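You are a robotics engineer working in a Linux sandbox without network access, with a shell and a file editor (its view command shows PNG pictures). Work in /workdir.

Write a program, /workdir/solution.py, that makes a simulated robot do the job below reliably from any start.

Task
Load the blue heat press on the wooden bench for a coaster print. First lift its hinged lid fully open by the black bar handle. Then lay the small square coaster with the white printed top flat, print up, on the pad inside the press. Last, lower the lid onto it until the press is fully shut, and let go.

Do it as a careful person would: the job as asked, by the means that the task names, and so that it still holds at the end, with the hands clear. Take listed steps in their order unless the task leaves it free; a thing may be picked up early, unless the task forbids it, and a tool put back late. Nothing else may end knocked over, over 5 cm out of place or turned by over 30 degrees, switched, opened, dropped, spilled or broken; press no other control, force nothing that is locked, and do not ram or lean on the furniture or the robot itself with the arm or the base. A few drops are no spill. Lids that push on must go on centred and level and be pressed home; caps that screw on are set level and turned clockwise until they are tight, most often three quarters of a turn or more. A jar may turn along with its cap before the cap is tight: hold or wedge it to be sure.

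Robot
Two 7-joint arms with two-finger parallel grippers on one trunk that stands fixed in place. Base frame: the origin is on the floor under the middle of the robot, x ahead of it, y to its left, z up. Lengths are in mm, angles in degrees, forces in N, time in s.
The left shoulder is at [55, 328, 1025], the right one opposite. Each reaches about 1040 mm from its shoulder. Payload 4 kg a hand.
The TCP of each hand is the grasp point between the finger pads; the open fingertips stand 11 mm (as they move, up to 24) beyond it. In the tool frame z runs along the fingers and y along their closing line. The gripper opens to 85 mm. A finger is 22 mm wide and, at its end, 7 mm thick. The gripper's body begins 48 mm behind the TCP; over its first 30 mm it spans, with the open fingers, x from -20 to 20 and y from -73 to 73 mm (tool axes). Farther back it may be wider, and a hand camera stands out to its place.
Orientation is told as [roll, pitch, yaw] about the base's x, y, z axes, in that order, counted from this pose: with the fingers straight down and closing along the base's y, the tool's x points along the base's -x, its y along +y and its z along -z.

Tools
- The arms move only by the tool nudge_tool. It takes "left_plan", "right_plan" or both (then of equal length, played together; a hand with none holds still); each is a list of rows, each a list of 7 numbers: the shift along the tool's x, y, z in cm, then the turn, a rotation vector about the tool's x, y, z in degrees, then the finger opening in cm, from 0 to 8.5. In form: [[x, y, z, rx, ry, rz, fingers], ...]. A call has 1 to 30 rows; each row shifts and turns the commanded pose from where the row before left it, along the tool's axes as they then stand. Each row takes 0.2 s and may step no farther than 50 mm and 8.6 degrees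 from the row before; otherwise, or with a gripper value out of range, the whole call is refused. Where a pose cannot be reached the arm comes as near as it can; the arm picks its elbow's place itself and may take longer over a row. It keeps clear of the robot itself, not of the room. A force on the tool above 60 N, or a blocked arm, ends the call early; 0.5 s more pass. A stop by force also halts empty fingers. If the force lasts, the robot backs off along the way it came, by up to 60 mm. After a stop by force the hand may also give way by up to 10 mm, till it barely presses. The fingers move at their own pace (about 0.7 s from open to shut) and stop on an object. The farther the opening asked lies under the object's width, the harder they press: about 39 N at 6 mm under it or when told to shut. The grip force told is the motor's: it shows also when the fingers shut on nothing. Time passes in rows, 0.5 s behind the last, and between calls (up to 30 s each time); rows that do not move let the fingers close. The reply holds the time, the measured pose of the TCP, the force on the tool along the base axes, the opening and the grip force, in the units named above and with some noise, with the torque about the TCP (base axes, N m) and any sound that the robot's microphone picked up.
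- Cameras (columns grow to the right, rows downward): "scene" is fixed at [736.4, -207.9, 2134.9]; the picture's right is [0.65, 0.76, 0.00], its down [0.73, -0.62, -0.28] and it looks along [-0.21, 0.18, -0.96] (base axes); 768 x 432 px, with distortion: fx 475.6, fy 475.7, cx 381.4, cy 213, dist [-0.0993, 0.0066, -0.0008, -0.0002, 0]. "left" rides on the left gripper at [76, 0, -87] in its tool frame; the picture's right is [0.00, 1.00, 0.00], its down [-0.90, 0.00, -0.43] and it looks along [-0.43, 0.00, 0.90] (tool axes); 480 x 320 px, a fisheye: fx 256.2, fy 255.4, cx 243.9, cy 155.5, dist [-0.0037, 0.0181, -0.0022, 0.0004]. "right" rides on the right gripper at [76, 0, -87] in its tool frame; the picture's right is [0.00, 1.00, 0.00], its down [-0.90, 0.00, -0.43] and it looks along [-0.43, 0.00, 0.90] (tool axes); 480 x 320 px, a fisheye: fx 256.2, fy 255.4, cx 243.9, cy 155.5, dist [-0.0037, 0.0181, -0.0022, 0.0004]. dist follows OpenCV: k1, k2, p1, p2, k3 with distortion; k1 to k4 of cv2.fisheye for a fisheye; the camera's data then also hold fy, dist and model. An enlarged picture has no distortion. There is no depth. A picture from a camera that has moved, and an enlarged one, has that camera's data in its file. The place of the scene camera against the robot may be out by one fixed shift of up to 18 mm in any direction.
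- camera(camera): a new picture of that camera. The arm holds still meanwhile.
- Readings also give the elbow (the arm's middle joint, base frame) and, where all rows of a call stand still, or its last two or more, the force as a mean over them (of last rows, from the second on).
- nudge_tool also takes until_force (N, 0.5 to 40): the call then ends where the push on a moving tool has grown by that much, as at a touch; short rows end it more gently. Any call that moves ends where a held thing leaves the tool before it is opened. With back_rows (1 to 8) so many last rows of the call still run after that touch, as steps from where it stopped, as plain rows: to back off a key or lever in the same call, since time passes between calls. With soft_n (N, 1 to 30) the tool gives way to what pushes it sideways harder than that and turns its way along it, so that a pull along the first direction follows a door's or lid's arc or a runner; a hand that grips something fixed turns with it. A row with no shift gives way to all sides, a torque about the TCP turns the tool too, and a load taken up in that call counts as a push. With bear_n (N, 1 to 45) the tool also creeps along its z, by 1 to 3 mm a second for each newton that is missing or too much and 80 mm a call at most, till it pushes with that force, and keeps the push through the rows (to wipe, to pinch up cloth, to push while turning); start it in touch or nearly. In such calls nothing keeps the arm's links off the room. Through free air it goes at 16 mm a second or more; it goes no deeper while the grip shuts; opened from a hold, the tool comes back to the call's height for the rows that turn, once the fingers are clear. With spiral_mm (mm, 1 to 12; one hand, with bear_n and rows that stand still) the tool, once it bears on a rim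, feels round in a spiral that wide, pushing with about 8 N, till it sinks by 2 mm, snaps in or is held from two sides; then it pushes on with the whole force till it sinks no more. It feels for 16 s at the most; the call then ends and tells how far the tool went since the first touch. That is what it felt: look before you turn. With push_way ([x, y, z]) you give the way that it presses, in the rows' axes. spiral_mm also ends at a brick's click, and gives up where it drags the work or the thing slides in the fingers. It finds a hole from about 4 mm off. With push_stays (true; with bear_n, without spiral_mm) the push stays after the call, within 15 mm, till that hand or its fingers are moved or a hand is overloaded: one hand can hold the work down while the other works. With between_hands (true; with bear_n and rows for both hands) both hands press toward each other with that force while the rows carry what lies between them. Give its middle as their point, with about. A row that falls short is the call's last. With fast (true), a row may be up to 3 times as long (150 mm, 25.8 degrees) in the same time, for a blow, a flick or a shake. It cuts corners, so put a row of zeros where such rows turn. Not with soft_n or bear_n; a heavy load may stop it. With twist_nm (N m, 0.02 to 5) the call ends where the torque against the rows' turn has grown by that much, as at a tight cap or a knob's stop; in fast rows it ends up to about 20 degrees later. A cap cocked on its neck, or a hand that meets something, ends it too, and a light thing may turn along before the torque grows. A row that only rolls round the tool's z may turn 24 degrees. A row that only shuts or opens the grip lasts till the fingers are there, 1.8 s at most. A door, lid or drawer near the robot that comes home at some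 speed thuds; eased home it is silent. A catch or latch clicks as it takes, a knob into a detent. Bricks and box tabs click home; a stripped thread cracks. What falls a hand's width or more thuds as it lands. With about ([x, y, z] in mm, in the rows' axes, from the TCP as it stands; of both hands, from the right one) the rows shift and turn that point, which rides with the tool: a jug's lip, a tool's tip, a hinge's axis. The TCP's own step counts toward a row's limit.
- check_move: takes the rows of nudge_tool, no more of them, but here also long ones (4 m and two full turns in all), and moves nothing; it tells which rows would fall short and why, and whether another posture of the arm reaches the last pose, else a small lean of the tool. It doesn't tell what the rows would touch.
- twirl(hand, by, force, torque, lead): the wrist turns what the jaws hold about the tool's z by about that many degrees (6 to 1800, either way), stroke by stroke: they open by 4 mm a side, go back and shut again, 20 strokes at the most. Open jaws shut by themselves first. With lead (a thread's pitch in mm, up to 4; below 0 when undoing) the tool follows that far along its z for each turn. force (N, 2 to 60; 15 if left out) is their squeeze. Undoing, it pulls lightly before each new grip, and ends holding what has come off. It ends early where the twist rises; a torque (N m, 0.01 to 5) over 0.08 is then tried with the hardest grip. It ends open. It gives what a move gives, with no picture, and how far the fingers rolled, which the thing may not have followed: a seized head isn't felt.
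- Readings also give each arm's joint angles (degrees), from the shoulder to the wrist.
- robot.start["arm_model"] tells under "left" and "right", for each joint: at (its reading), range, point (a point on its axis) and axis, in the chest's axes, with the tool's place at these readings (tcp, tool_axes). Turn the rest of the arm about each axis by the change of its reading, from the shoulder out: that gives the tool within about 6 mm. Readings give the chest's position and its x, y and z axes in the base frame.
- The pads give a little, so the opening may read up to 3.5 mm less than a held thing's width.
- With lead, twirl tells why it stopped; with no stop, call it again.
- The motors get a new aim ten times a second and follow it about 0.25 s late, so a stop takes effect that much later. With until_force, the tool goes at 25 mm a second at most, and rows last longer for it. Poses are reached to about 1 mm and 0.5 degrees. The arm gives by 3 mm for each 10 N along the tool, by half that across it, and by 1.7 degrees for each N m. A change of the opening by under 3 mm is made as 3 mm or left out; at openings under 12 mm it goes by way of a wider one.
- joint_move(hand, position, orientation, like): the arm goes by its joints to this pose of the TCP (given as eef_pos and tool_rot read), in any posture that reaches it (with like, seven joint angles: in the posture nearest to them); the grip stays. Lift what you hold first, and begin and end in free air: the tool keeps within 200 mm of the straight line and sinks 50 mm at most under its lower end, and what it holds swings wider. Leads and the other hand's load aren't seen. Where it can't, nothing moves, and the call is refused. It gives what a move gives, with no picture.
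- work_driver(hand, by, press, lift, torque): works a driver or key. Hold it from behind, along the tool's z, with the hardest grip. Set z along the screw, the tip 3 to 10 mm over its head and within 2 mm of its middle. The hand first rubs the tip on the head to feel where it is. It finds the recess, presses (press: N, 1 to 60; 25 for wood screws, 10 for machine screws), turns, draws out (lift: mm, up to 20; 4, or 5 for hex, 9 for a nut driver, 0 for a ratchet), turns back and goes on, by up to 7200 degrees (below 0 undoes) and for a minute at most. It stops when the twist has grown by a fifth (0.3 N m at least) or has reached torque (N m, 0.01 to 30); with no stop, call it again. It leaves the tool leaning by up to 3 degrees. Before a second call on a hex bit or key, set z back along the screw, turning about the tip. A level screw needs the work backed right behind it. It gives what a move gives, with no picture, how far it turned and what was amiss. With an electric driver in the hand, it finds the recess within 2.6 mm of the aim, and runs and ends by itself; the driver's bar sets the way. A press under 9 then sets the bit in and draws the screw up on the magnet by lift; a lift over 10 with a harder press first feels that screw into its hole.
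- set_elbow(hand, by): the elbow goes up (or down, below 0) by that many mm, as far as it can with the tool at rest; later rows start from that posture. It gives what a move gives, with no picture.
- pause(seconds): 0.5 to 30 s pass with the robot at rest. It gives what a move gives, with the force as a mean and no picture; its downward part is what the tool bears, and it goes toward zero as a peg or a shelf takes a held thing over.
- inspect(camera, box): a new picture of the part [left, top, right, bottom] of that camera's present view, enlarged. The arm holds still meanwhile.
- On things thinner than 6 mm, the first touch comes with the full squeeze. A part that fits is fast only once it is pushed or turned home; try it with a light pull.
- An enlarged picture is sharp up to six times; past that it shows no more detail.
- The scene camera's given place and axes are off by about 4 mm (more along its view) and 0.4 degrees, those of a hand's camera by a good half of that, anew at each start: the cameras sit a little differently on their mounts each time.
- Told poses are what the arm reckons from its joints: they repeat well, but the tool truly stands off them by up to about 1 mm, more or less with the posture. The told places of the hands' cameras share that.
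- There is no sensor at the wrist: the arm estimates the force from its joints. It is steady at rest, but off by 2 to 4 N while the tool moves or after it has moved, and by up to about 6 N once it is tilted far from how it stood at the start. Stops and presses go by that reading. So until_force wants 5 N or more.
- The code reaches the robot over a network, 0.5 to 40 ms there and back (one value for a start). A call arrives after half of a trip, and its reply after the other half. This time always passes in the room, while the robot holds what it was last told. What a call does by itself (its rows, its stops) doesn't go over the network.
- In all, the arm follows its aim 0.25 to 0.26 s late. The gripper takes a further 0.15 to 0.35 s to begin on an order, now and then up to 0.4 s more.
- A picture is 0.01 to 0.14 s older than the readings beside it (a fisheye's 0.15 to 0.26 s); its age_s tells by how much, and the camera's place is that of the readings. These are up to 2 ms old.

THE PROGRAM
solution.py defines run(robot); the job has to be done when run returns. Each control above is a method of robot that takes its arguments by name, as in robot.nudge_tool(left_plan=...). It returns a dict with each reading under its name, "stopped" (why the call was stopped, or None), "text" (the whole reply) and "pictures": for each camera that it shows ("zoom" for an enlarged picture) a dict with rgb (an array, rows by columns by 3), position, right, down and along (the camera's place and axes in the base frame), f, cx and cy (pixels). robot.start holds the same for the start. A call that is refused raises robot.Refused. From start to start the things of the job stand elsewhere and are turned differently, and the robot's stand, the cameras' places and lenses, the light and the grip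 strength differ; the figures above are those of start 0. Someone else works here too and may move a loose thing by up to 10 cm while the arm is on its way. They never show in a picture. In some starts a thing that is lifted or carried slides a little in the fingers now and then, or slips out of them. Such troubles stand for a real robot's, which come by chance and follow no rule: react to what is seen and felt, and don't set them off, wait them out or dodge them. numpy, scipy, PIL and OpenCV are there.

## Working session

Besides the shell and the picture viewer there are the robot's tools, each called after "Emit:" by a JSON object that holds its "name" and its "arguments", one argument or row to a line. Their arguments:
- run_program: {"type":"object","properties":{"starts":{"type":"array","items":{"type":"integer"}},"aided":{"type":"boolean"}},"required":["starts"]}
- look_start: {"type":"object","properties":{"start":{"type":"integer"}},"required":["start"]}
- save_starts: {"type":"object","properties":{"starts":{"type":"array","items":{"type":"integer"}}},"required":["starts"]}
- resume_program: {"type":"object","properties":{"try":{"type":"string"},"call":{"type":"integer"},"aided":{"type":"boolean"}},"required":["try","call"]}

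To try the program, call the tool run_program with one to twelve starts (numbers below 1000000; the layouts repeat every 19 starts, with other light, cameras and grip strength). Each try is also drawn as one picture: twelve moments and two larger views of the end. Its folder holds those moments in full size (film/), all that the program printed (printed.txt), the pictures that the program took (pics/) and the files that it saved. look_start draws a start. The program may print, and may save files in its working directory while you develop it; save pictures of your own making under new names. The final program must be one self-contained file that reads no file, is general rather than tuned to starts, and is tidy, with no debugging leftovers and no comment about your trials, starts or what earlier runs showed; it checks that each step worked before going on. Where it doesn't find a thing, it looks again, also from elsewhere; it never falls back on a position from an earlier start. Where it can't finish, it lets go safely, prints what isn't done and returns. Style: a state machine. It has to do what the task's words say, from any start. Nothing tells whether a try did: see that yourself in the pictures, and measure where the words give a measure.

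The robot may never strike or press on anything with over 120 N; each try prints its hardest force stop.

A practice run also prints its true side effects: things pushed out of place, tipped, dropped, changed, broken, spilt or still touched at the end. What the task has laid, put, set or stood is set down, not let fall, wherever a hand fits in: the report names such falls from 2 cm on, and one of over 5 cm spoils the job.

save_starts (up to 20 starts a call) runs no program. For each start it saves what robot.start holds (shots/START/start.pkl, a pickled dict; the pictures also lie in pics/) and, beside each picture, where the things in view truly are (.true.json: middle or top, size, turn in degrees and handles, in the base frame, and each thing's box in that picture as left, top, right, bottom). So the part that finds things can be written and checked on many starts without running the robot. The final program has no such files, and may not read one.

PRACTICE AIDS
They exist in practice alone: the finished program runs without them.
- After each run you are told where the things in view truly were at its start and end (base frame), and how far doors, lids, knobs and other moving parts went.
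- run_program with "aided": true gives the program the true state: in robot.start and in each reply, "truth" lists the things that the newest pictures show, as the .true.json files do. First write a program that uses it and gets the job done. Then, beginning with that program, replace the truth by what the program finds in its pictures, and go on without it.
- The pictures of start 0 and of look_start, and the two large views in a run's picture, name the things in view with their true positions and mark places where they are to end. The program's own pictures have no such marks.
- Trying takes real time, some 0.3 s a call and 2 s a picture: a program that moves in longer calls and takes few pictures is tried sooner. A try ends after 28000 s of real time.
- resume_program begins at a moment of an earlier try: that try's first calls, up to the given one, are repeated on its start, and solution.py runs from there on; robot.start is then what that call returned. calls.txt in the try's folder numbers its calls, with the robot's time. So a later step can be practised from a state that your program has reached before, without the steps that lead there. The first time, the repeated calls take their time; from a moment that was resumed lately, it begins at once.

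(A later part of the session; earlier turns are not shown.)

View /tmp/m0.png

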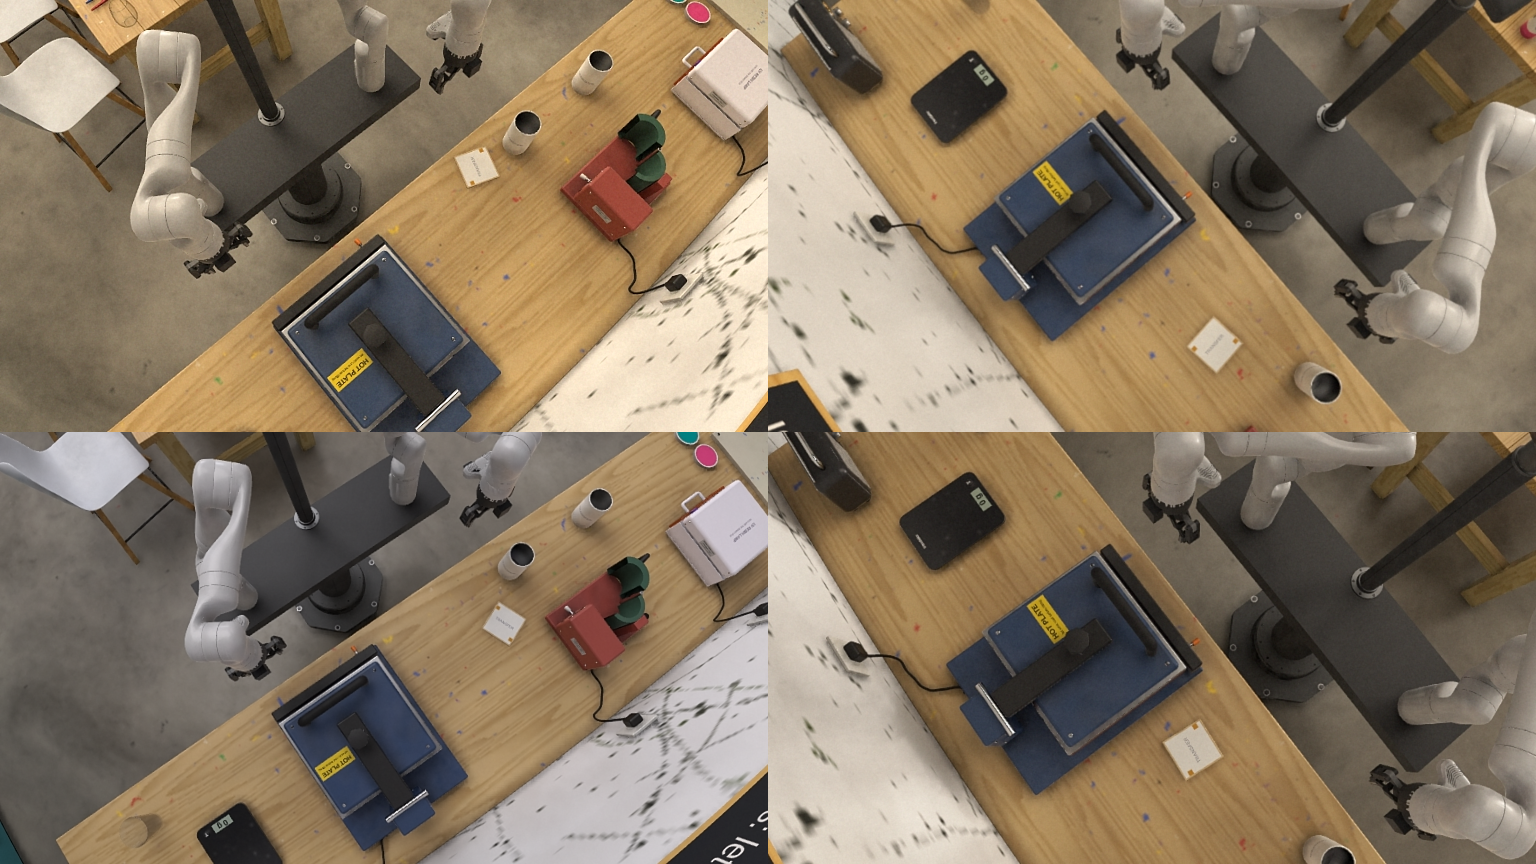

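View /tmp/m1.png

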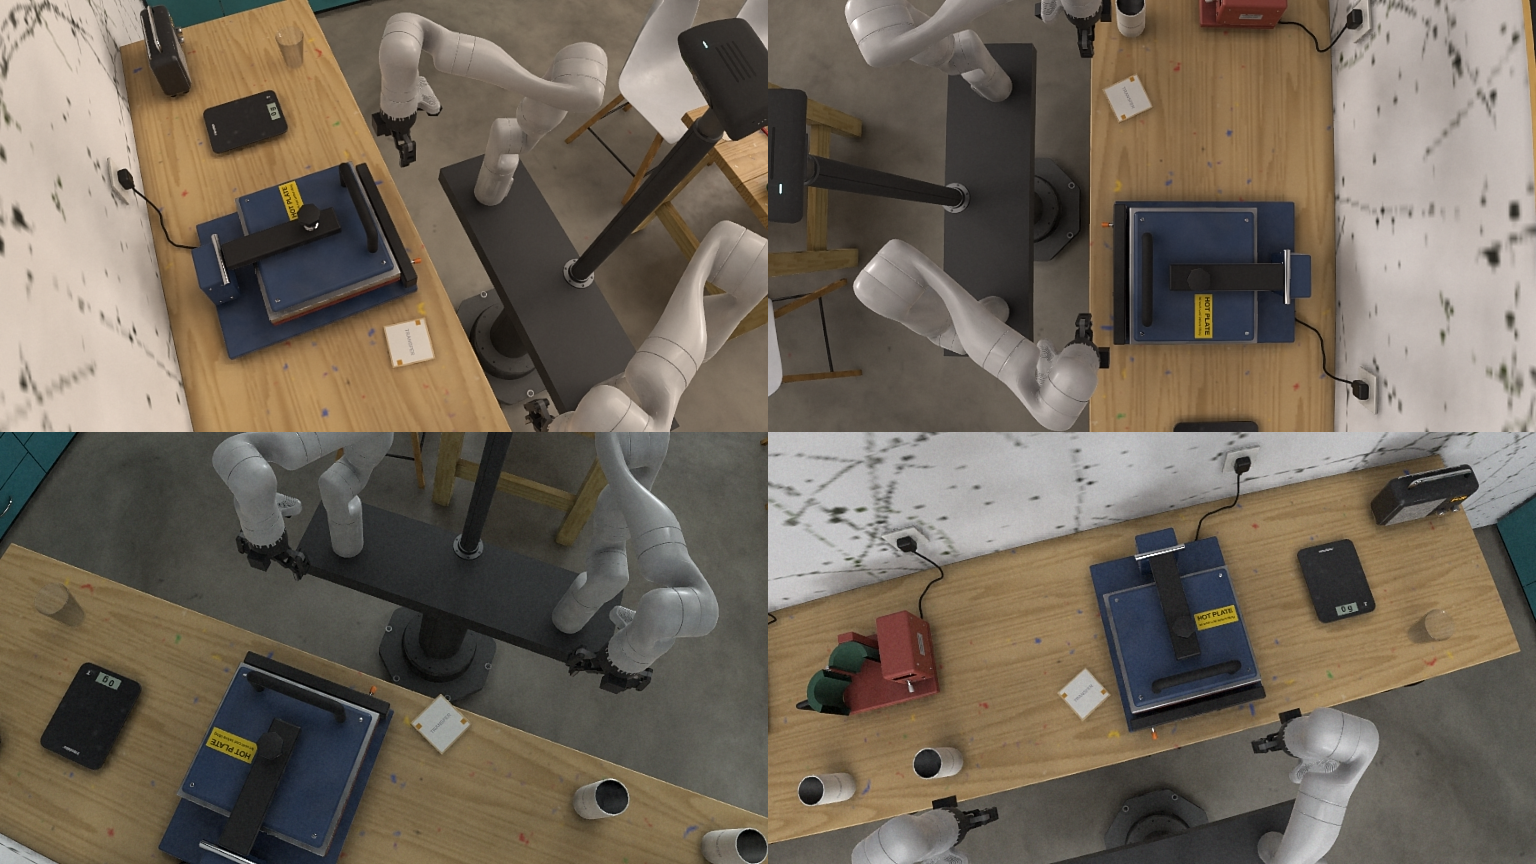

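View /tmp/m2.png

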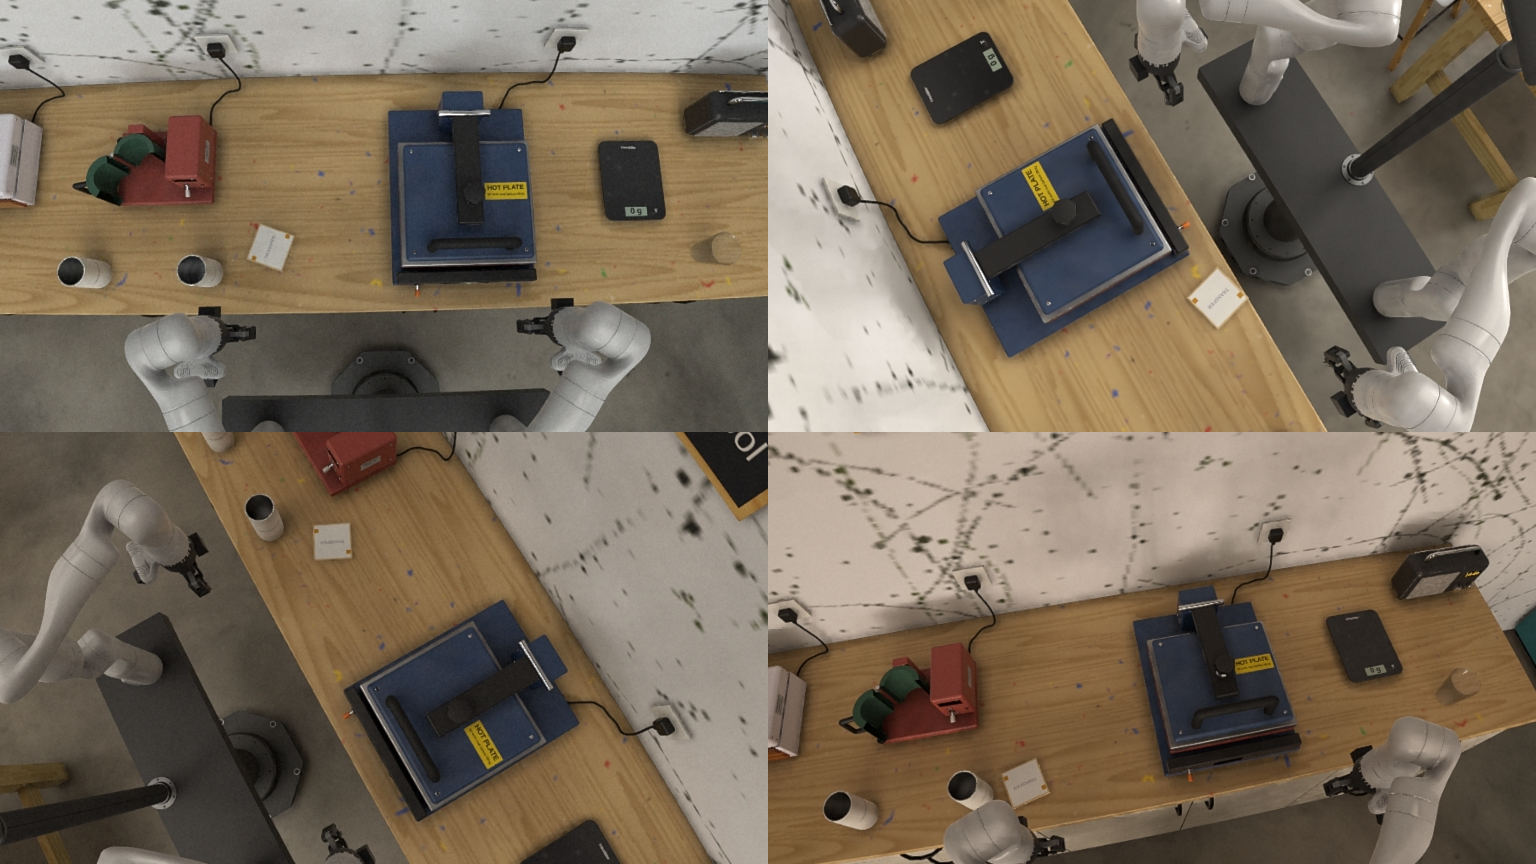

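View /tmp/m3.png

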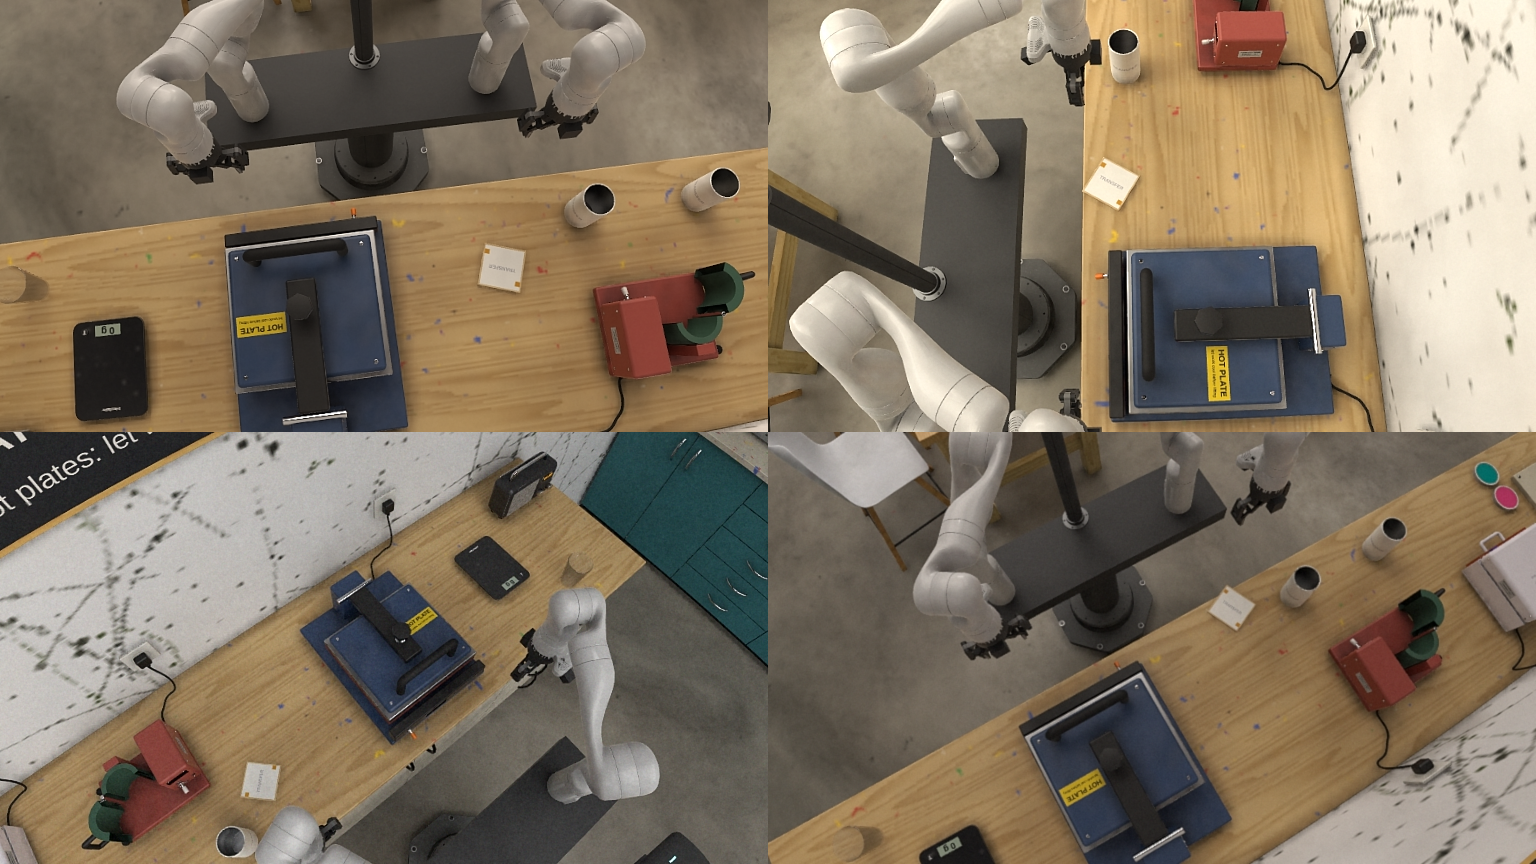

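View /tmp/m4.png

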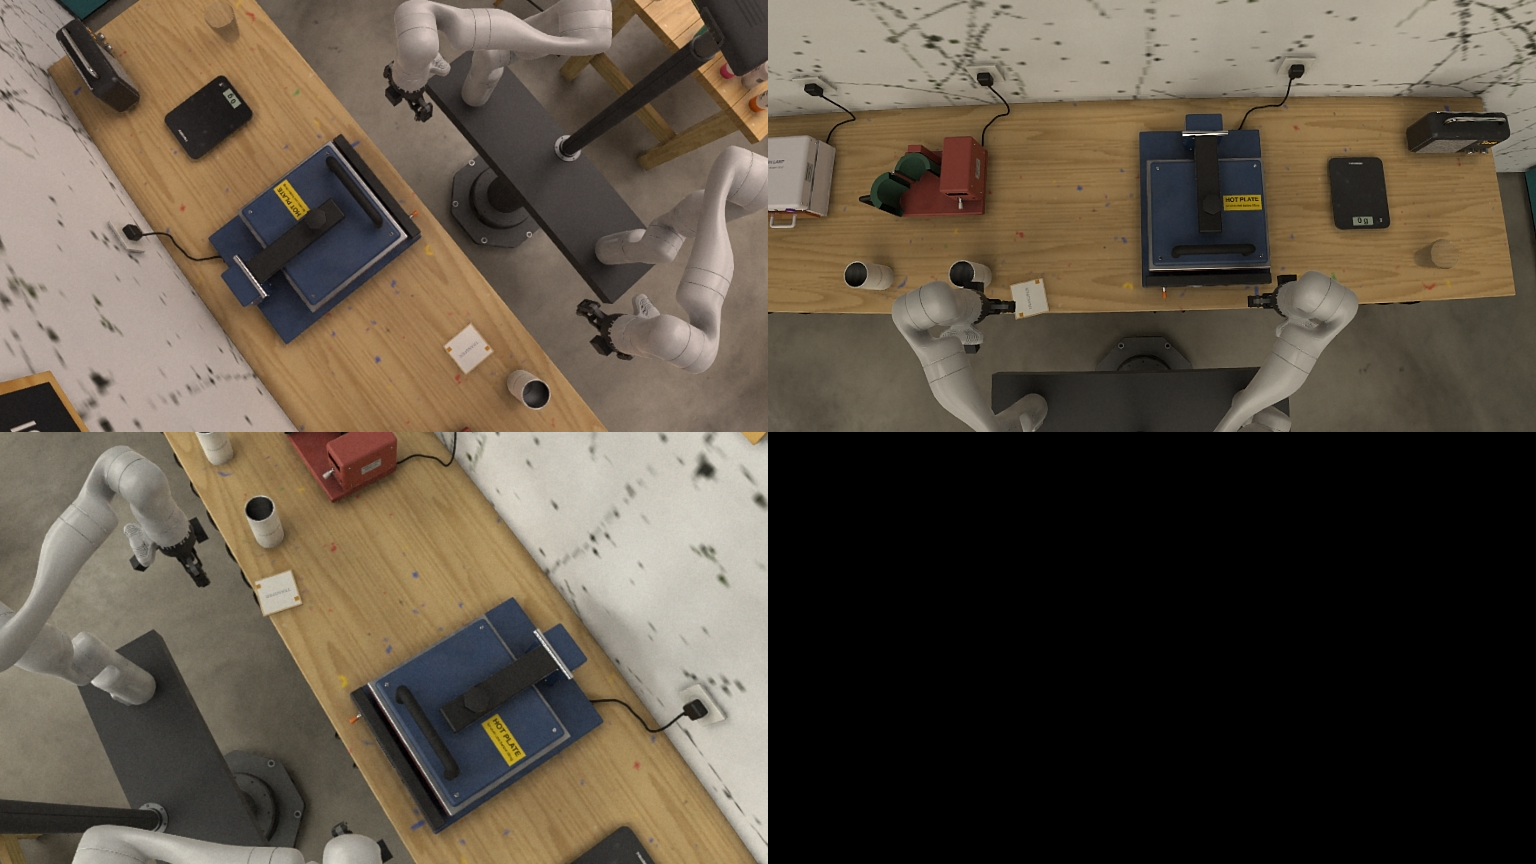

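```bash
mkdir -p /workdir/dev; cd /workdir/dev; cat > base.py <<'EOF'
import numpy as np, cv2
from scipy.spatial.transform import Rotation as Rot
DOWN = np.diag([-1.0, 1.0, -1.0])
UP = np.array([0, 0, 1.0])
def unit(v):
    v = np.asarray(v, float); return v / np.linalg.norm(v)
def rpy_to_axes(rpy): return Rot.from_euler('xyz', rpy, degrees=True).as_matrix() @ DOWN
def axes_to_rpy(R): return Rot.from_matrix(R @ DOWN.T).as_euler('xyz', degrees=True)
def frame(z, x):
    z = unit(z); x = np.asarray(x, float); x = unit(x - z * (x @ z))
    return np.column_stack([x, np.cross(z, x), z])
class Arm:
    def __init__(s, robot, side):
        s.robot, s.side = robot, side
        s.last = robot.start; s.grip = min(85., robot.start[side + '_gripper_width'])
    @property
    def p(s): return np.array(s.last[s.side + '_eef_pos'], float)
    @property
    def R(s): return rpy_to_axes(s.last[s.side + '_tool_rot'])
    @property
    def f(s): return np.array(s.last[s.side + '_force'], float)
    def show(s, tag=''):
        l = s.last; k = s.side
        print(tag, k, 't', l['t'], l[k + '_eef_pos'], l[k + '_tool_rot'], 'F', l[k + '_force'], 'M', l[k + '_moment'], 'w', l[k + '_gripper_width'], l[k + '_grasp_force'], 'q', l[k + '_joint angles'], 'stop', l['stopped'])
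    def rows(s, poses, step=30., turn=6.):
        p, R = s.p, s.R; out = []
        for P, Q in poses:
            P = np.asarray(P, float)
            rv = Rot.from_matrix(R.T @ Q).as_rotvec(degrees=True)
            n = max(1, int(np.ceil(max(np.linalg.norm(P - p) / step, np.linalg.norm(rv) / turn))))
            d = (P - p) / n; dR = Rot.from_rotvec(rv / n, degrees=True).as_matrix()
            for i in range(n):
                out.append([float(v) for v in (*(R.T @ d / 10), *(rv / n), s.grip / 10)]); R = R @ dR
            p = P
        return out
    def send(s, rows, **kw):
        for i in range(0, len(rows), 30):
            s.last = s.robot.nudge_tool(**{s.side + '_plan': rows[i:i + 30]}, **kw)
            if s.last['stopped']: break
        return s.last
    def go(s, p, R=None, step=30., turn=6., **kw):
        return s.send(s.rows([(p, s.R if R is None else R)], step, turn), **kw)
    def fingers(s, w):
        s.grip = w; return s.send([[0, 0, 0, 0, 0, 0, w / 10]])
    def jmove(s, p, R, like=None):
        kw = {} if like is None else {'like': [float(a) for a in like]}
        s.last = s.robot.joint_move(hand=s.side, position=[float(a) for a in p], orientation=[float(a) for a in axes_to_rpy(R)], **kw)
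        return s.last
def truth(r, name):
    t = r['truth']
    if isinstance(t, dict): t = t.get('things', t)
    for x in t:
        if x['name'] == name: return x
EOF
cat > e1.py <<'EOF'
def run(robot):
    print(robot.start['truth'])
    L, Rr = Arm(robot, 'left'), Arm(robot, 'right')
    lid = truth(robot.start, 'heat press lid'); h = np.array(lid['handles'][0])
    r = robot.inspect(camera='scene', box=[180, 130, 440, 380]); print(r['text']); print({k: v for k, v in r['pictures']['zoom'].items() if k != 'rgb'}, r['pictures']['zoom']['rgb'].shape)
    Rr.go(Rr.p + [0, 0, 100]); Rr.show(); print(Rr.last['text'], list(Rr.last['pictures']))
    # look from the front
    R = frame([1, 0, -0.3], [0, 0, 1])
    try:
        Rr.jmove(h + [-120, -60, 40], R); Rr.show()
    except robot.Refused as e: print('refused', e)
    robot.camera(camera='right')
    r = robot.inspect(camera='right', box=[80, 40, 400, 280]); print({k: v for k, v in r['pictures']['zoom'].items() if k != 'rgb'}, r['pictures']['zoom']['rgb'].shape)
    R = frame([0, -1, -0.2], [0, 0, 1])
    L.go(L.p + [0, 0, 100])
    try:
        L.jmove(h + [80, 380, -20], R); L.show()
    except robot.Refused as e: print('refused', e)
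    robot.camera(camera='left')
    robot.inspect(camera='left', box=[80, 0, 400, 200])
    robot.camera(camera='scene')
EOF
cat base.py e1.py > ../solution.py
```

```text
(no output)
```

Emit:
{"name": "run_program", "arguments": {
  "starts": [4],
  "aided": true
}}

```text
start 4: the program ran to its end; ended at 17 s after 10 calls; force stops 0; side effects: none; picture: runs/002_start4/film.png
truly, at the start (base frame, mm): heat press lid middle [612.0, -250.0, 1024.0], turned to -0.0 degrees (shut 0.0, open 60.0); wood coaster middle [487.0, 34.0, 902.0], turned 81.0 degrees; steel tumbler middle [460.0, 400.0, 965.0], turned 0.0 degrees; heat press power switch middle [403.0, -130.0, 948.0], turned to -20.0 degrees (shut -20.0, open 20.0); heat press middle [650.0, -250.0, 975.0], turned -90.0 degrees; tumbler press power switch middle [663.0, 445.0, 959.0], turned to -20.0 degrees (shut -20.0, open 20.0); steel tumbler middle [460.0, 700.0, 965.0], turned 0.0 degrees; tumbler press middle [740.0, 532.0, 975.0], turned -90.0 degrees
truly, at the end (base frame, mm): heat press lid middle [612.0, -250.0, 1024.0], turned to -0.0 degrees (shut 0.0, open 60.0); wood coaster middle [487.0, 34.0, 902.0], turned 81.0 degrees; steel tumbler middle [460.0, 400.0, 965.0], turned 0.0 degrees; heat press power switch middle [403.0, -130.0, 948.0], turned to -20.0 degrees (shut -20.0, open 20.0); heat press middle [650.0, -250.0, 975.0], turned -90.0 degrees; tumbler press middle [740.0, 532.0, 975.0], turned -90.0 degrees
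truly, parts that move: heat press lid turns from 0 (shut) to 60 (open) degrees: -0 at the start, -0 to -0 on the way, -0 at the end; heat press power switch turns from -20 (shut) to 20 (open) degrees: -20 at the start, -20 to -20 on the way, -20 at the end; tumbler press power switch turns from -20 (shut) to 20 (open) degrees: -20 at the start, -20 to -20 on the way, -20 at the end
0], 'handles': [[398.0, -130.0, 946.0]], 'moves': 'turns', 'axis': [0.0, 1.0, 0.0], 'pivot': [420.0, -130.0, 954.0], 'now': -20.0, 'shut_open': [-20.0, 20.0]}, {'name': 'heat press', 'centre': [650.0, -250.0, 975.0], 'size': [360.0, 460.0, 150.0], 'yaw': -90.0, 'tilt': 0, 'foot_top_z': [900.0, 1050.0]}, {'name': 'tumbler press power switch', 'centre': [663.0, 445.0, 959.0], 'handles': [[658.0, 445.0, 957.0]], 'moves': 'turns', 'axis': [0.0, 1.0, 0.0], 'pivot': [680.0, 445.0, 965.0], 'now': -20.0, 'shut_open': [-20.0, 20.0]}, {'name': 'steel tumbler', 'centre': [460.0, 700.0, 965.0], 'size': [72.0, 72.0, 130.0], 'yaw': 0.0, 'tilt': 0, 'foot_top_z': [900.0, 1030.0]}, {'name': 'tumbler press', 'centre': [740.0, 532.0, 975.0], 'size': [284.0, 200.0, 150.0], 'yaw': -90.0, 'tilt': 0, 'foot_top_z': [900.0, 1050.0]}]
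1.70 times; it has an f, cx and cy of its own
{'position': array([ 657.7,  284.6, 2064.6]), 'right': array([-0.9337,  0.3582,  0.    ]), 'down': array([ 0.3152,  0.8217, -0.4748]), 'along': array([-0.17  , -0.4433, -0.8801]), 'f': 865.4, 'cx': 509.3, 'cy': 143.3, 'age_s': 0.086} (435, 768, 3)
 right t 1.4 [373.9, -335.4, 1229.4] [-0.1, -0.2, 0.0] F [-1.3, -1.5, -1.2] M [0.04, -0.1, -0.08] w 85.2 0.2 q [-117.2, -19.1, -80.1, 69.5, -20.5, 112.4, -150.6] stop None
t: 1.4
left_eef_pos: [373.7, 334.6, 1129.2]
left_tool_rot: [-0.1, -0.1, -0.1]
left_force: [0.0, -0.1, 0.0]
left_moment: [0.03, 0.02, 0.01]
left_gripper_width: 85.2
left_grasp_force: 0.0
left_joint angles: [-106.5, -14.6, -83.4, 89.8, -14.6, 91.8, -157.0]
left_elbow: [81.1, 219.2, 1430.0]
right_eef_pos: [373.9, -335.4, 1229.4]
right_tool_rot: [-0.1, -0.2, 0.0]
right_force: [-1.3, -1.5, -1.2]
right_moment: [0.04, -0.1, -0.08]
right_gripper_width: 85.2
right_grasp_force: 0.2
right_joint angles: [-117.2, -19.1, -80.1, 69.5, -20.5, 112.4, -150.6]
right_elbow: [115.9, -196.8, 1420.2]
right joints allow a turn about the tool's z of: [30.0, -340.0]
chest position: [-0.1, -0.0, 1024.8]
chest axes: [[1.0, 0.0, 0.0], [0.0, 1.0, 0.0], [0.0, 0.0, 1.0]] []
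refused it found no way there; nothing moved
{'position': array([ 298.1, -334.5, 1314.7]), 'right': array([-5.0e-04,  1.0e+00, -1.6e-03]), 'down': array([0.9016, 0.0011, 0.4325]), 'along': array([ 0.4325, -0.0012, -0.9016]), 'f': 302.2, 'cx': 247.6, 'cy': 231.7, 'age_s': 0.188} (480, 480, 3)
 left t 16.5 [579.9, 129.6, 1094.9] [-0.1, 79.0, 89.8] F [-2.6, 0.9, -4.1] M [-0.66, 0.06, 0.19] w 85.2 0.0 q [-43.4, 61.0, -68.1, 83.7, -29.1, 58.6, 101.9] stop None
```

```bash
cd /workdir; ls runs/002_start4 runs/002_start4/*/; cat runs/002_start4/calls.txt
```

```text
runs/002_start4:
calls.txt
film
film.png
pics
printed.txt
solution.py

runs/002_start4/film/:
00_0s.png
01_0s.png
02_16s.png
03_16s.png
04_16s.png
05_16s.png
06_17s.png
07_17s.png
08_17s.png
09_17s.png
10_17s.png
11_17s.png

runs/002_start4/pics/:
000_left.json
000_left.png
000_right.json
000_right.png
000_scene.json
000_scene.png
001_zoom.json
001_zoom.png
004_right.json
004_right.png
005_zoom.json
005_zoom.png
009_left.json
009_left.png
010_zoom.json
010_zoom.png
011_scene.json
011_scene.png
1 0.1 s inspect
2 1.4 s nudge_tool
3 1.5 s camera
4 1.5 s inspect
5 2.9 s nudge_tool
6 16.5 s joint_move
7 16.5 s camera
8 16.5 s inspect
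9 16.6 s camera
```

View /workdir/runs/002_start4/film.png

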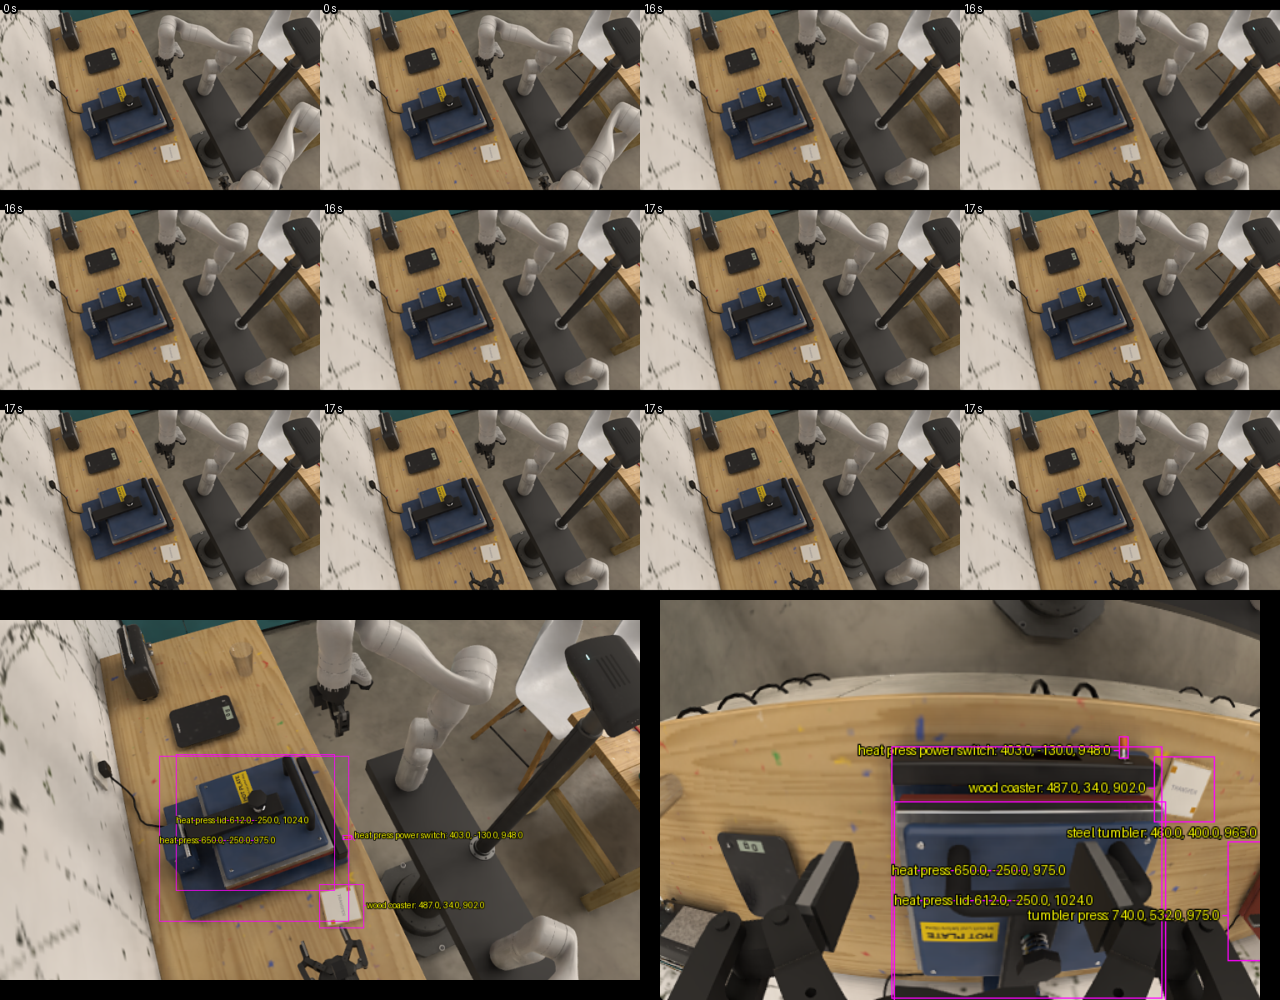

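```bash
cd /workdir; cat > dev/mont.py <<'EOF'
import sys
from PIL import Image
# usage: mont.py out cols height files...
out, cols, h = sys.argv[1], int(sys.argv[2]), int(sys.argv[3])
ims = [Image.open(f).convert('RGB') for f in sys.argv[4:]]
ims = [i.resize((int(i.width * h / i.height), h), Image.LANCZOS) for i in ims]
rows = [ims[i:i + cols] for i in range(0, len(ims), cols)]
W = max(sum(i.width for i in r) for r in rows)
M = Image.new('RGB', (W, h * len(rows)))
for y, r in enumerate(rows):
    x = 0
    for i in r: M.paste(i, (x, y * h)); x += i.width
M.save(out)
EOF
P=runs/002_start4/pics; python3 dev/mont.py /tmp/a.png 2 480 $P/001_zoom.png $P/005_zoom.png $P/009_left.png $P/010_zoom.png
```

```text
(no output)
```

View /tmp/a.png

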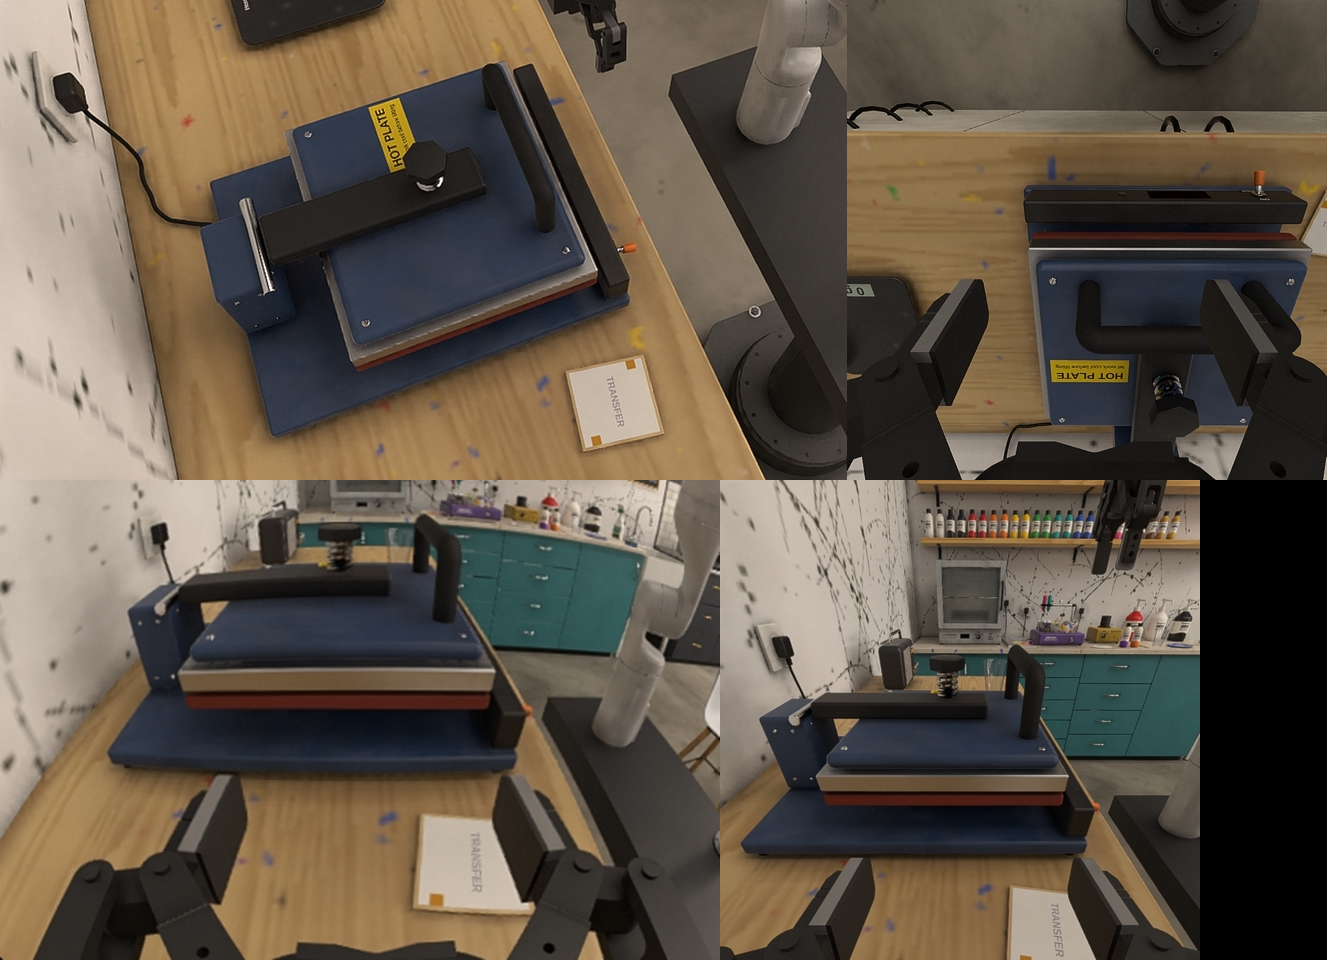

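```bash
cd /workdir/dev; cat > cam.py <<'EOF'
import numpy as np, cv2, json, pickle, glob
from PIL import Image
def load(path):
    d = json.load(open(path.replace('.png', '.json')))
    d = {k: (np.array(v) if isinstance(v, list) else v) for k, v in d.items()}
    d['rgb'] = np.array(Image.open(path).convert('RGB')); return d
def project(pic, P):
    P = np.asarray(P, float); d = P - pic['position']
    x, y, z = d @ pic['right'], d @ pic['down'], d @ pic['along']
    model = pic.get('model')
    if model == 'fisheye':
        r = np.hypot(x, y) + 1e-9; t = np.arctan2(r, z); k = pic['dist']
        s = t * (1 + k[0] * t**2 + k[1] * t**4 + k[2] * t**6 + k[3] * t**8) / r
        u, v = x * s, y * s
    else:
        z = np.maximum(z, 1e-6); u, v = x / z, y / z
        if model:
            k1, k2, p1, p2, k3 = pic['dist']; r2 = np.minimum(u * u + v * v, 2.0); s = 1 + k1 * r2 + k2 * r2**2 + k3 * r2**3
            u, v = u * s + 2 * p1 * u * v + p2 * (r2 + 2 * u * u), v * s + p1 * (r2 + 2 * v * v) + 2 * p2 * u * v
    return np.stack([pic['cx'] + pic['f'] * u, pic['cy'] + pic.get('fy', pic['f']) * v], -1)
def ortho(pic, z, x0, x1, y0, y1, res=1.):
    xs = np.arange(x1, x0, -res); ys = np.arange(y1, y0, -res)
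    X, Y = np.meshgrid(xs, ys, indexing='ij')
    uv = project(pic, np.stack([X, Y, X * 0 + z], -1)).astype(np.float32)
    return cv2.remap(pic['rgb'], uv[..., 0], uv[..., 1], cv2.INTER_LINEAR)
def ray(pic, uv):
    from scipy.optimize import least_squares
    f = lambda a: project(pic, pic['position'] + 100 * (pic['along'] + a[0] * pic['right'] + a[1] * pic['down'])) - uv
    a = least_squares(f, [0, 0]).x; d = pic['along'] + a[0] * pic['right'] + a[1] * pic['down']; return d / np.linalg.norm(d)
def tri(obs):
    A = np.zeros((3, 3)); b = np.zeros(3)
    for pic, uv in obs:
        d = ray(pic, uv); M = np.eye(3) - np.outer(d, d); A += M; b += M @ pic['position']
    P = np.linalg.solve(A, b); return P, [np.round(project(p, P) - uv, 1) for p, uv in obs]
def hit(pic, uv, axis, val):
    d = ray(pic, uv); return pic['position'] + d * (val - pic['position'][axis]) / d[axis]
def start(s): return pickle.load(open(f'/workdir/shots/{s}/start.pkl', 'rb'))
def things(s):
    th = {}
    for f in glob.glob(f'/workdir/shots/{s}/pics/*.true.json'):
        for t in json.load(open(f))['things']: th.setdefault(t['name'], t)
    return th
EOF
python3 -c "
from cam import *
P='/workdir/runs/002_start4/pics/'
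a,b,c=load(P+'001_zoom.png'),load(P+'005_zoom.png'),load(P+'010_zoom.png')
k=435/480
A=lambda u,v:(a,np.array([u,v])*k); B=lambda u,v:(b,np.array([u-847,v])); C=lambda u,v:(c,np.array([u-720,v-480]))
print('screw FL',tri([A(566,251),B(1291,282),C(1043,749)]))
print('screw BL',tri([A(366,324),C(844,749)]))
print('screw BR',tri([A(308,134),B(1061,421)]))
print('label',hit(*B(1051,360),2,1040),hit(*B(1135,382),2,1040))
print('pad FL bottom',tri([A(596,283),C(1063,805)]))
print('pad BL bottom',tri([A(359,369),C(824,805)]))
print('base BL',tri([A(275,433),C(741,846)]))
print('plate corner',hit(*A(669,74),2,896))
print('edge',hit(*B(900,131),2,900),hit(*B(1300,131),2,900), hit(*A(700,360),2,900))
s=start(5)['pictures']['scene']
for uv in [(1035-768,44),(945-768,44),(1035-768,300)]: print(hit(s,np.array(uv),2,896))
print('wall',hit(s,np.array([1333-768,200]),2,900))
"

```

```text
screw FL (array([ 493.7723026 , -116.99549488, 1037.82550389]), [array([ 3.5, -1.6]), array([0.7, 1.2]), array([-3.6,  1.3])])
screw BL (array([ 734.4002415 , -117.21272186, 1037.63966693]), [array([ 3.1, -3.3]), array([-4.5,  1.3])])
screw BR (array([ 741.85468265, -382.60147767, 1032.72819174]), [array([-0.8, -1.3]), array([ 1.2, -1. ])])
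label [ 610.1501352  -389.99734037 1040.        ] [ 650.46468935 -281.28836371 1040.        ]
pad FL bottom (array([466.9205579 , -85.7168012 , 980.17624106]), [array([ 3.4, -0. ]), array([-3.8, -0.7])])
pad BL bottom (array([764.19551223, -91.29636567, 973.84025732]), [array([ 1.2, -1.7]), array([-2. ,  0.9])])
base BL (array([882.4284691 , -71.74552924, 920.28163625]), [array([ 0.9, -2.3]), array([-2.4,  1.5])])
plate corner [ 236.04618466 -378.36164114  896.        ]
edge [ 350.64491799 -590.73596351  900.        ] [350.2935183  -65.88474946 900.        ] [374.57832951  25.86043487 900.        ]
[198.25636246 398.25725638 896.        ]
[-45.13831016 402.26258226 896.        ]
[ 206.81071994 -273.02960128  896.        ]
wall [983.61657466 -14.64996428 900.        ]
```

```bash
cd /workdir/dev; cat > kin.py <<'EOF'
import numpy as np
from scipy.spatial.transform import Rotation as Rot
from scipy.optimize import least_squares
from cam import start
from base import *
M = start(0)['arm_model']; CH = np.array([0, 0, 1024.8])
def fk(side, q, full=False):
    m = M[side]; R = np.eye(3); t = np.zeros(3); pts = []
    for a, p, ax, v in zip(m['at'], m['point'], m['axis'], q):
        p = np.array(p); pts.append(R @ p + t + CH)
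        Ri = Rot.from_rotvec(unit(ax) * np.radians(v - a)).as_matrix()
        t = t + R @ (p - Ri @ p); R = R @ Ri
    P = R @ np.array(m['tcp']) + t + CH; Q = R @ np.array(m['tool_axes']).T
    return (P, Q, pts) if full else (P, Q)
def ik(side, P, Q, q0, w=0.02):
    lo, hi = np.array(M[side]['range']).T
    def f(q):
        p, R = fk(side, q)
        return np.r_[p - P, 5 * Rot.from_matrix(R.T @ Q).as_rotvec(degrees=True), w * (q - q0)]
    s = least_squares(f, np.clip(q0, lo + 1, hi - 1), bounds=(lo, hi), max_nfev=60)
    return s.x, np.linalg.norm(s.fun[:6])
def all_ik(side, P, Q, n=30, seed=0):
    rng = np.random.default_rng(seed); lo, hi = np.array(M[side]['range']).T; out = []
    for i in range(n):
        q, e = ik(side, np.array(P, float), Q, rng.uniform(lo, hi), 0.002)
        if e < 1: out.append((min((q - lo).min(), (hi - q).min()), q, fk(side, q, True)[2][3]))
    return sorted(out, key=lambda a: -a[0])
def pitched(yaw, pitch):
    y, p = np.radians([yaw, pitch]); return np.array([np.cos(y) * np.cos(p), np.sin(y) * np.cos(p), -np.sin(p)])
EOF
python3 -c "
from cam import *
s=start(5)['pictures']['scene']
for uv in [(1035-768,44),(945-768,44),(1035-768,300),(957-768,197)]: print(hit(s,np.array(uv),2,740))
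from kin import *
np.set_printoptions(precision=0,suppress=True,linewidth=200)
print(fk('left',[-43.4, 61.0, -68.1, 83.7, -29.1, 58.6, 101.9]))
for nm,P,yaw in [('a',(305,200,902),40),('b',(305,250,902),45),('c',(305,300,902),-55),('d',(405,250,902),30),('place',(612,-40,997),-90),('place',(712,-40,997),-60)]:
  for sx in (1,-1):
    z=pitched(yaw,0); Q=frame(z,sx*np.cross(UP,z))
    print(nm,P,yaw,'cam',Q[:,0].round(1).tolist())
    for m,q,e in all_ik('left',P,Q,16)[:4]: print('   ',round(m),q,e)
"

```

```text
[163.45418502 459.92461388 740.        ]
[-110.25309252  464.42876687  740.        ]
[ 173.07391035 -294.96495     740.        ]
[-59.18900909   3.38008781 740.        ]
(array([ 580.,  129., 1095.]), array([[-0., -1., -0.],
       [-0.,  0., -1.],
       [ 1., -0., -0.]]))
a (305, 200, 902) 40 cam [-0.6, 0.8, 0.0]
    20 [ 89.  63.   1. 125.  52.  84.  84.] [  71.  -46. 1213.]
    19 [  75.   66.  -18.  125. -125.  -98. -107.] [ 166.  -39. 1198.]
    18 [130.  84.  57. 127.  14.  49. 139.] [-202.    3. 1063.]
    13 [-110.  -66.  162.  126.   59.   99.   72.] [ 173.  -38. 1196.]
a (305, 200, 902) 40 cam [0.6, -0.8, -0.0]
    21 [ -55.  -82. -124.  124.   19.   50.  -45.] [-194.   -2. 1076.]
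    20 [  81.   64.  -10.  125.   54.   92. -102.] [ 127.  -43. 1208.]
    19 [115.  70.  35. 126.  37.  60. -71.] [-103.  -32. 1164.]
    19 [ 119.   73.   41.  126. -148.  -57.  115.] [-131.  -26. 1144.]
b (305, 250, 902) 45 cam [-0.7, 0.7, 0.0]
    15 [  72.   67.  -16.  130. -126.  -93. -111.] [ 185.  -35. 1193.]
    15 [ 88.  64.   4. 130.  50.  77.  81.] [  77.  -50. 1206.]
    14 [  63.   70.  -28.  130. -125. -103. -119.] [ 246.  -19. 1168.]
    14 [122.  80.  49. 131.  22.  48. 126.] [-155.  -25. 1096.]
b (305, 250, 902) 45 cam [0.7, -0.7, 0.0]
    16 [ -56.  -86. -122.  129.   13.   45.  -41.] [-188.  -10. 1051.]
    15 [  83.   65.   -2.  130.   52.   82. -102.] [ 109.  -47. 1206.]
    14 [114.  73.  38. 131.  34.  54. -70.] [-100.  -40. 1145.]
    13 [135.  99.  70. 132. -12.  45. -11.] [-224.   28.  953.]
c (305, 300, 902) -55 cam [0.8, 0.6, 0.0]
    5 [-96.  76. -27. 140. 134. -48. -87.] [  12.  734. 1132.]
    3 [-67.  70.   8. 142. -56.  78. 120.] [ 209.  696. 1170.]
    3 [-53.  73.  25. 142. -56.  94. 130.] [ 298.  655. 1145.]
    3 [-52.  73.  26. 142. -56.  95. 131.] [ 304.  652. 1143.]
c (305, 300, 902) -55 cam [-0.8, -0.6, 0.0]
    4 [-73.  69.   1. 141. 124. -72. 115.] [ 172.  708. 1173.]
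    3 [-64.  70.  12. 142. -57.  82. -58.] [ 230.  688. 1167.]
    3 [ 89. -72. 167. 142. -47.  57. -76.] [  75.  729. 1157.]
    3 [ 74. -80. 147. 142. -34.  41. -98.] [ -38.  732. 1101.]
d (405, 250, 902) 30 cam [-0.5, 0.9, 0.0]
    7 [ -66.  -93. -119.  138. -121.  -17.  -83.] [-126.  -47.  999.]
    7 [ -67.  -91. -121.  138. -117.  -19.  -88.] [-119.  -51. 1012.]
    6 [  73.   68.    2.  139. -100.  -83. -116.] [ 177.  -43. 1182.]
    6 [ 81.  69.  11. 139.  79.  74.  66.] [ 129.  -56. 1177.]
d (405, 250, 902) 30 cam [0.5, -0.9, -0.0]
    7 [ -67.  -91. -121.  138.   64.   20.  -89.] [-117.  -52. 1015.]
    7 [ -69.  -88. -124.  138.   69.   24.  -94.] [-103.  -58. 1035.]
    6 [  58.   71.  -17.  139. -101. -102.   60.] [ 276.   -2. 1167.]
    6 [  72.   68.    0.  139.   80.   85. -117.] [ 187.  -39. 1182.]
place (612, -40, 997) -90 cam [1.0, 0.0, 0.0]
    47 [-24.  79. -65.  81. -42.  43.  34.] [ 434.  503. 1110.]
    47 [ -7.  62. -24.  82. -81.  70.  51.] [ 427.  381. 1225.]
    40 [  -2.   60.  -14.   82.   93.  -77. -128.] [ 423.  347. 1236.]
    31 [ -23.   77.  -62.   81.  134.  -45. -144.] [ 434.  496. 1124.]
place (612, -40, 997) -90 cam [-1.0, -0.0, 0.0]
    43 [  -4.   61.  -18.   82.  -84.   74. -128.] [ 425.  361. 1232.]
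    42 [ -4.  61. -18.  82.  95. -75.  52.] [ 424.  359. 1233.]
    42 [ -16.   68.  -43.   82.  -67.   58. -133.] [ 431.  443. 1188.]
    27 [ 10.  59.   6.  83.  82. -90.  51.] [ 416.  275. 1243.]
place (712, -40, 997) -60 cam [0.9, 0.5, 0.0]
    52 [ -15.   66.  -46.   93. -115.   41.   87.] [ 430.  434. 1197.]
    51 [   7.   56.   -8.   94.   55.  -66. -111.] [ 405.  296. 1264.]
    45 [  13.   55.    3.   94. -128.   72.   64.] [ 397.  255. 1266.]
    42 [  17.   55.   10.   94.   50.  -75. -119.] [ 392.  232. 1264.]
place (712, -40, 997) -60 cam [-0.9, -0.5, 0.0]
    52 [   3.   56.  -14.   93. -123.   62. -108.] [ 409.  319. 1259.]
    50 [  8.  55.  -5.  94.  54. -67.  68.] [ 402.  284. 1265.]
    45 [ 14.  55.   4.  94.  52. -72.  64.] [ 396.  251. 1266.]
    40 [-24.  86. -77.  92.  57. -15. 119.] [ 438.  512. 1060.]
```

```bash
cd /workdir/dev; cat >> base.py <<'EOF'
def pitched(yaw, pitch):
    y, p = np.radians([yaw, pitch]); return np.array([np.cos(y) * np.cos(p), np.sin(y) * np.cos(p), -np.sin(p)])
EOF
cat > e2.py <<'EOF'
def run(robot):
    L, Rr = Arm(robot, 'left'), Arm(robot, 'right')
    lid = truth(robot.start, 'heat press lid'); h = np.array(lid['handles'][0]); pv = np.array(lid['pivot'])
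    Rr.go([Rr.p[0], Rr.p[1], 1200]); 
    z = pitched(0, 30); R = frame(z, [0, -1, 0])
    Rr.grip = 60
    Rr.go(h - 90 * z, R); Rr.show('pre')
    robot.camera(camera='right')
    Rr.go(h, R, step=15); Rr.show('at')
    robot.camera(camera='right')
    Rr.fingers(0); Rr.show('shut')
    w = Rr.last['right_gripper_width']
    Rr.fingers(w - 1.5); Rr.show('light')
    def at(a): return pv + Rot.from_euler('y', a, degrees=True).apply(h - pv)
    for a in range(5, 66, 5):
        Rr.send(Rr.rows([(at(b), R) for b in np.linspace(a - 5, a, 4)[1:]])); Rr.show(a)
        r = robot.camera(camera='scene'); print('   lid', truth(r, 'heat press lid')['now'], at(a).round(1), [l for l in Rr.last['text'].split('\n') if 'ound' in l or 'ear' in l])
        if np.linalg.norm(Rr.f) > 35: break
    Rr.go(at(60), R); Rr.show('back')
    Rr.fingers(60); Rr.show('open')
    Rr.go(Rr.p - 90 * z, R); Rr.show('clear')
    robot.pause(seconds=3)
    r = robot.camera(camera='scene'); print(truth(r, 'heat press lid'))
    R2 = frame(pitched(0, 45), [0, -1, 0])
    Rr.go([h[0] - 80, h[1], 1170], R2); Rr.show('look')
    robot.camera(camera='right')
    robot.inspect(camera='right', box=[80, 0, 400, 200])
EOF
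cat base.py e2.py > ../solution.py
```

```text
(no output)
```

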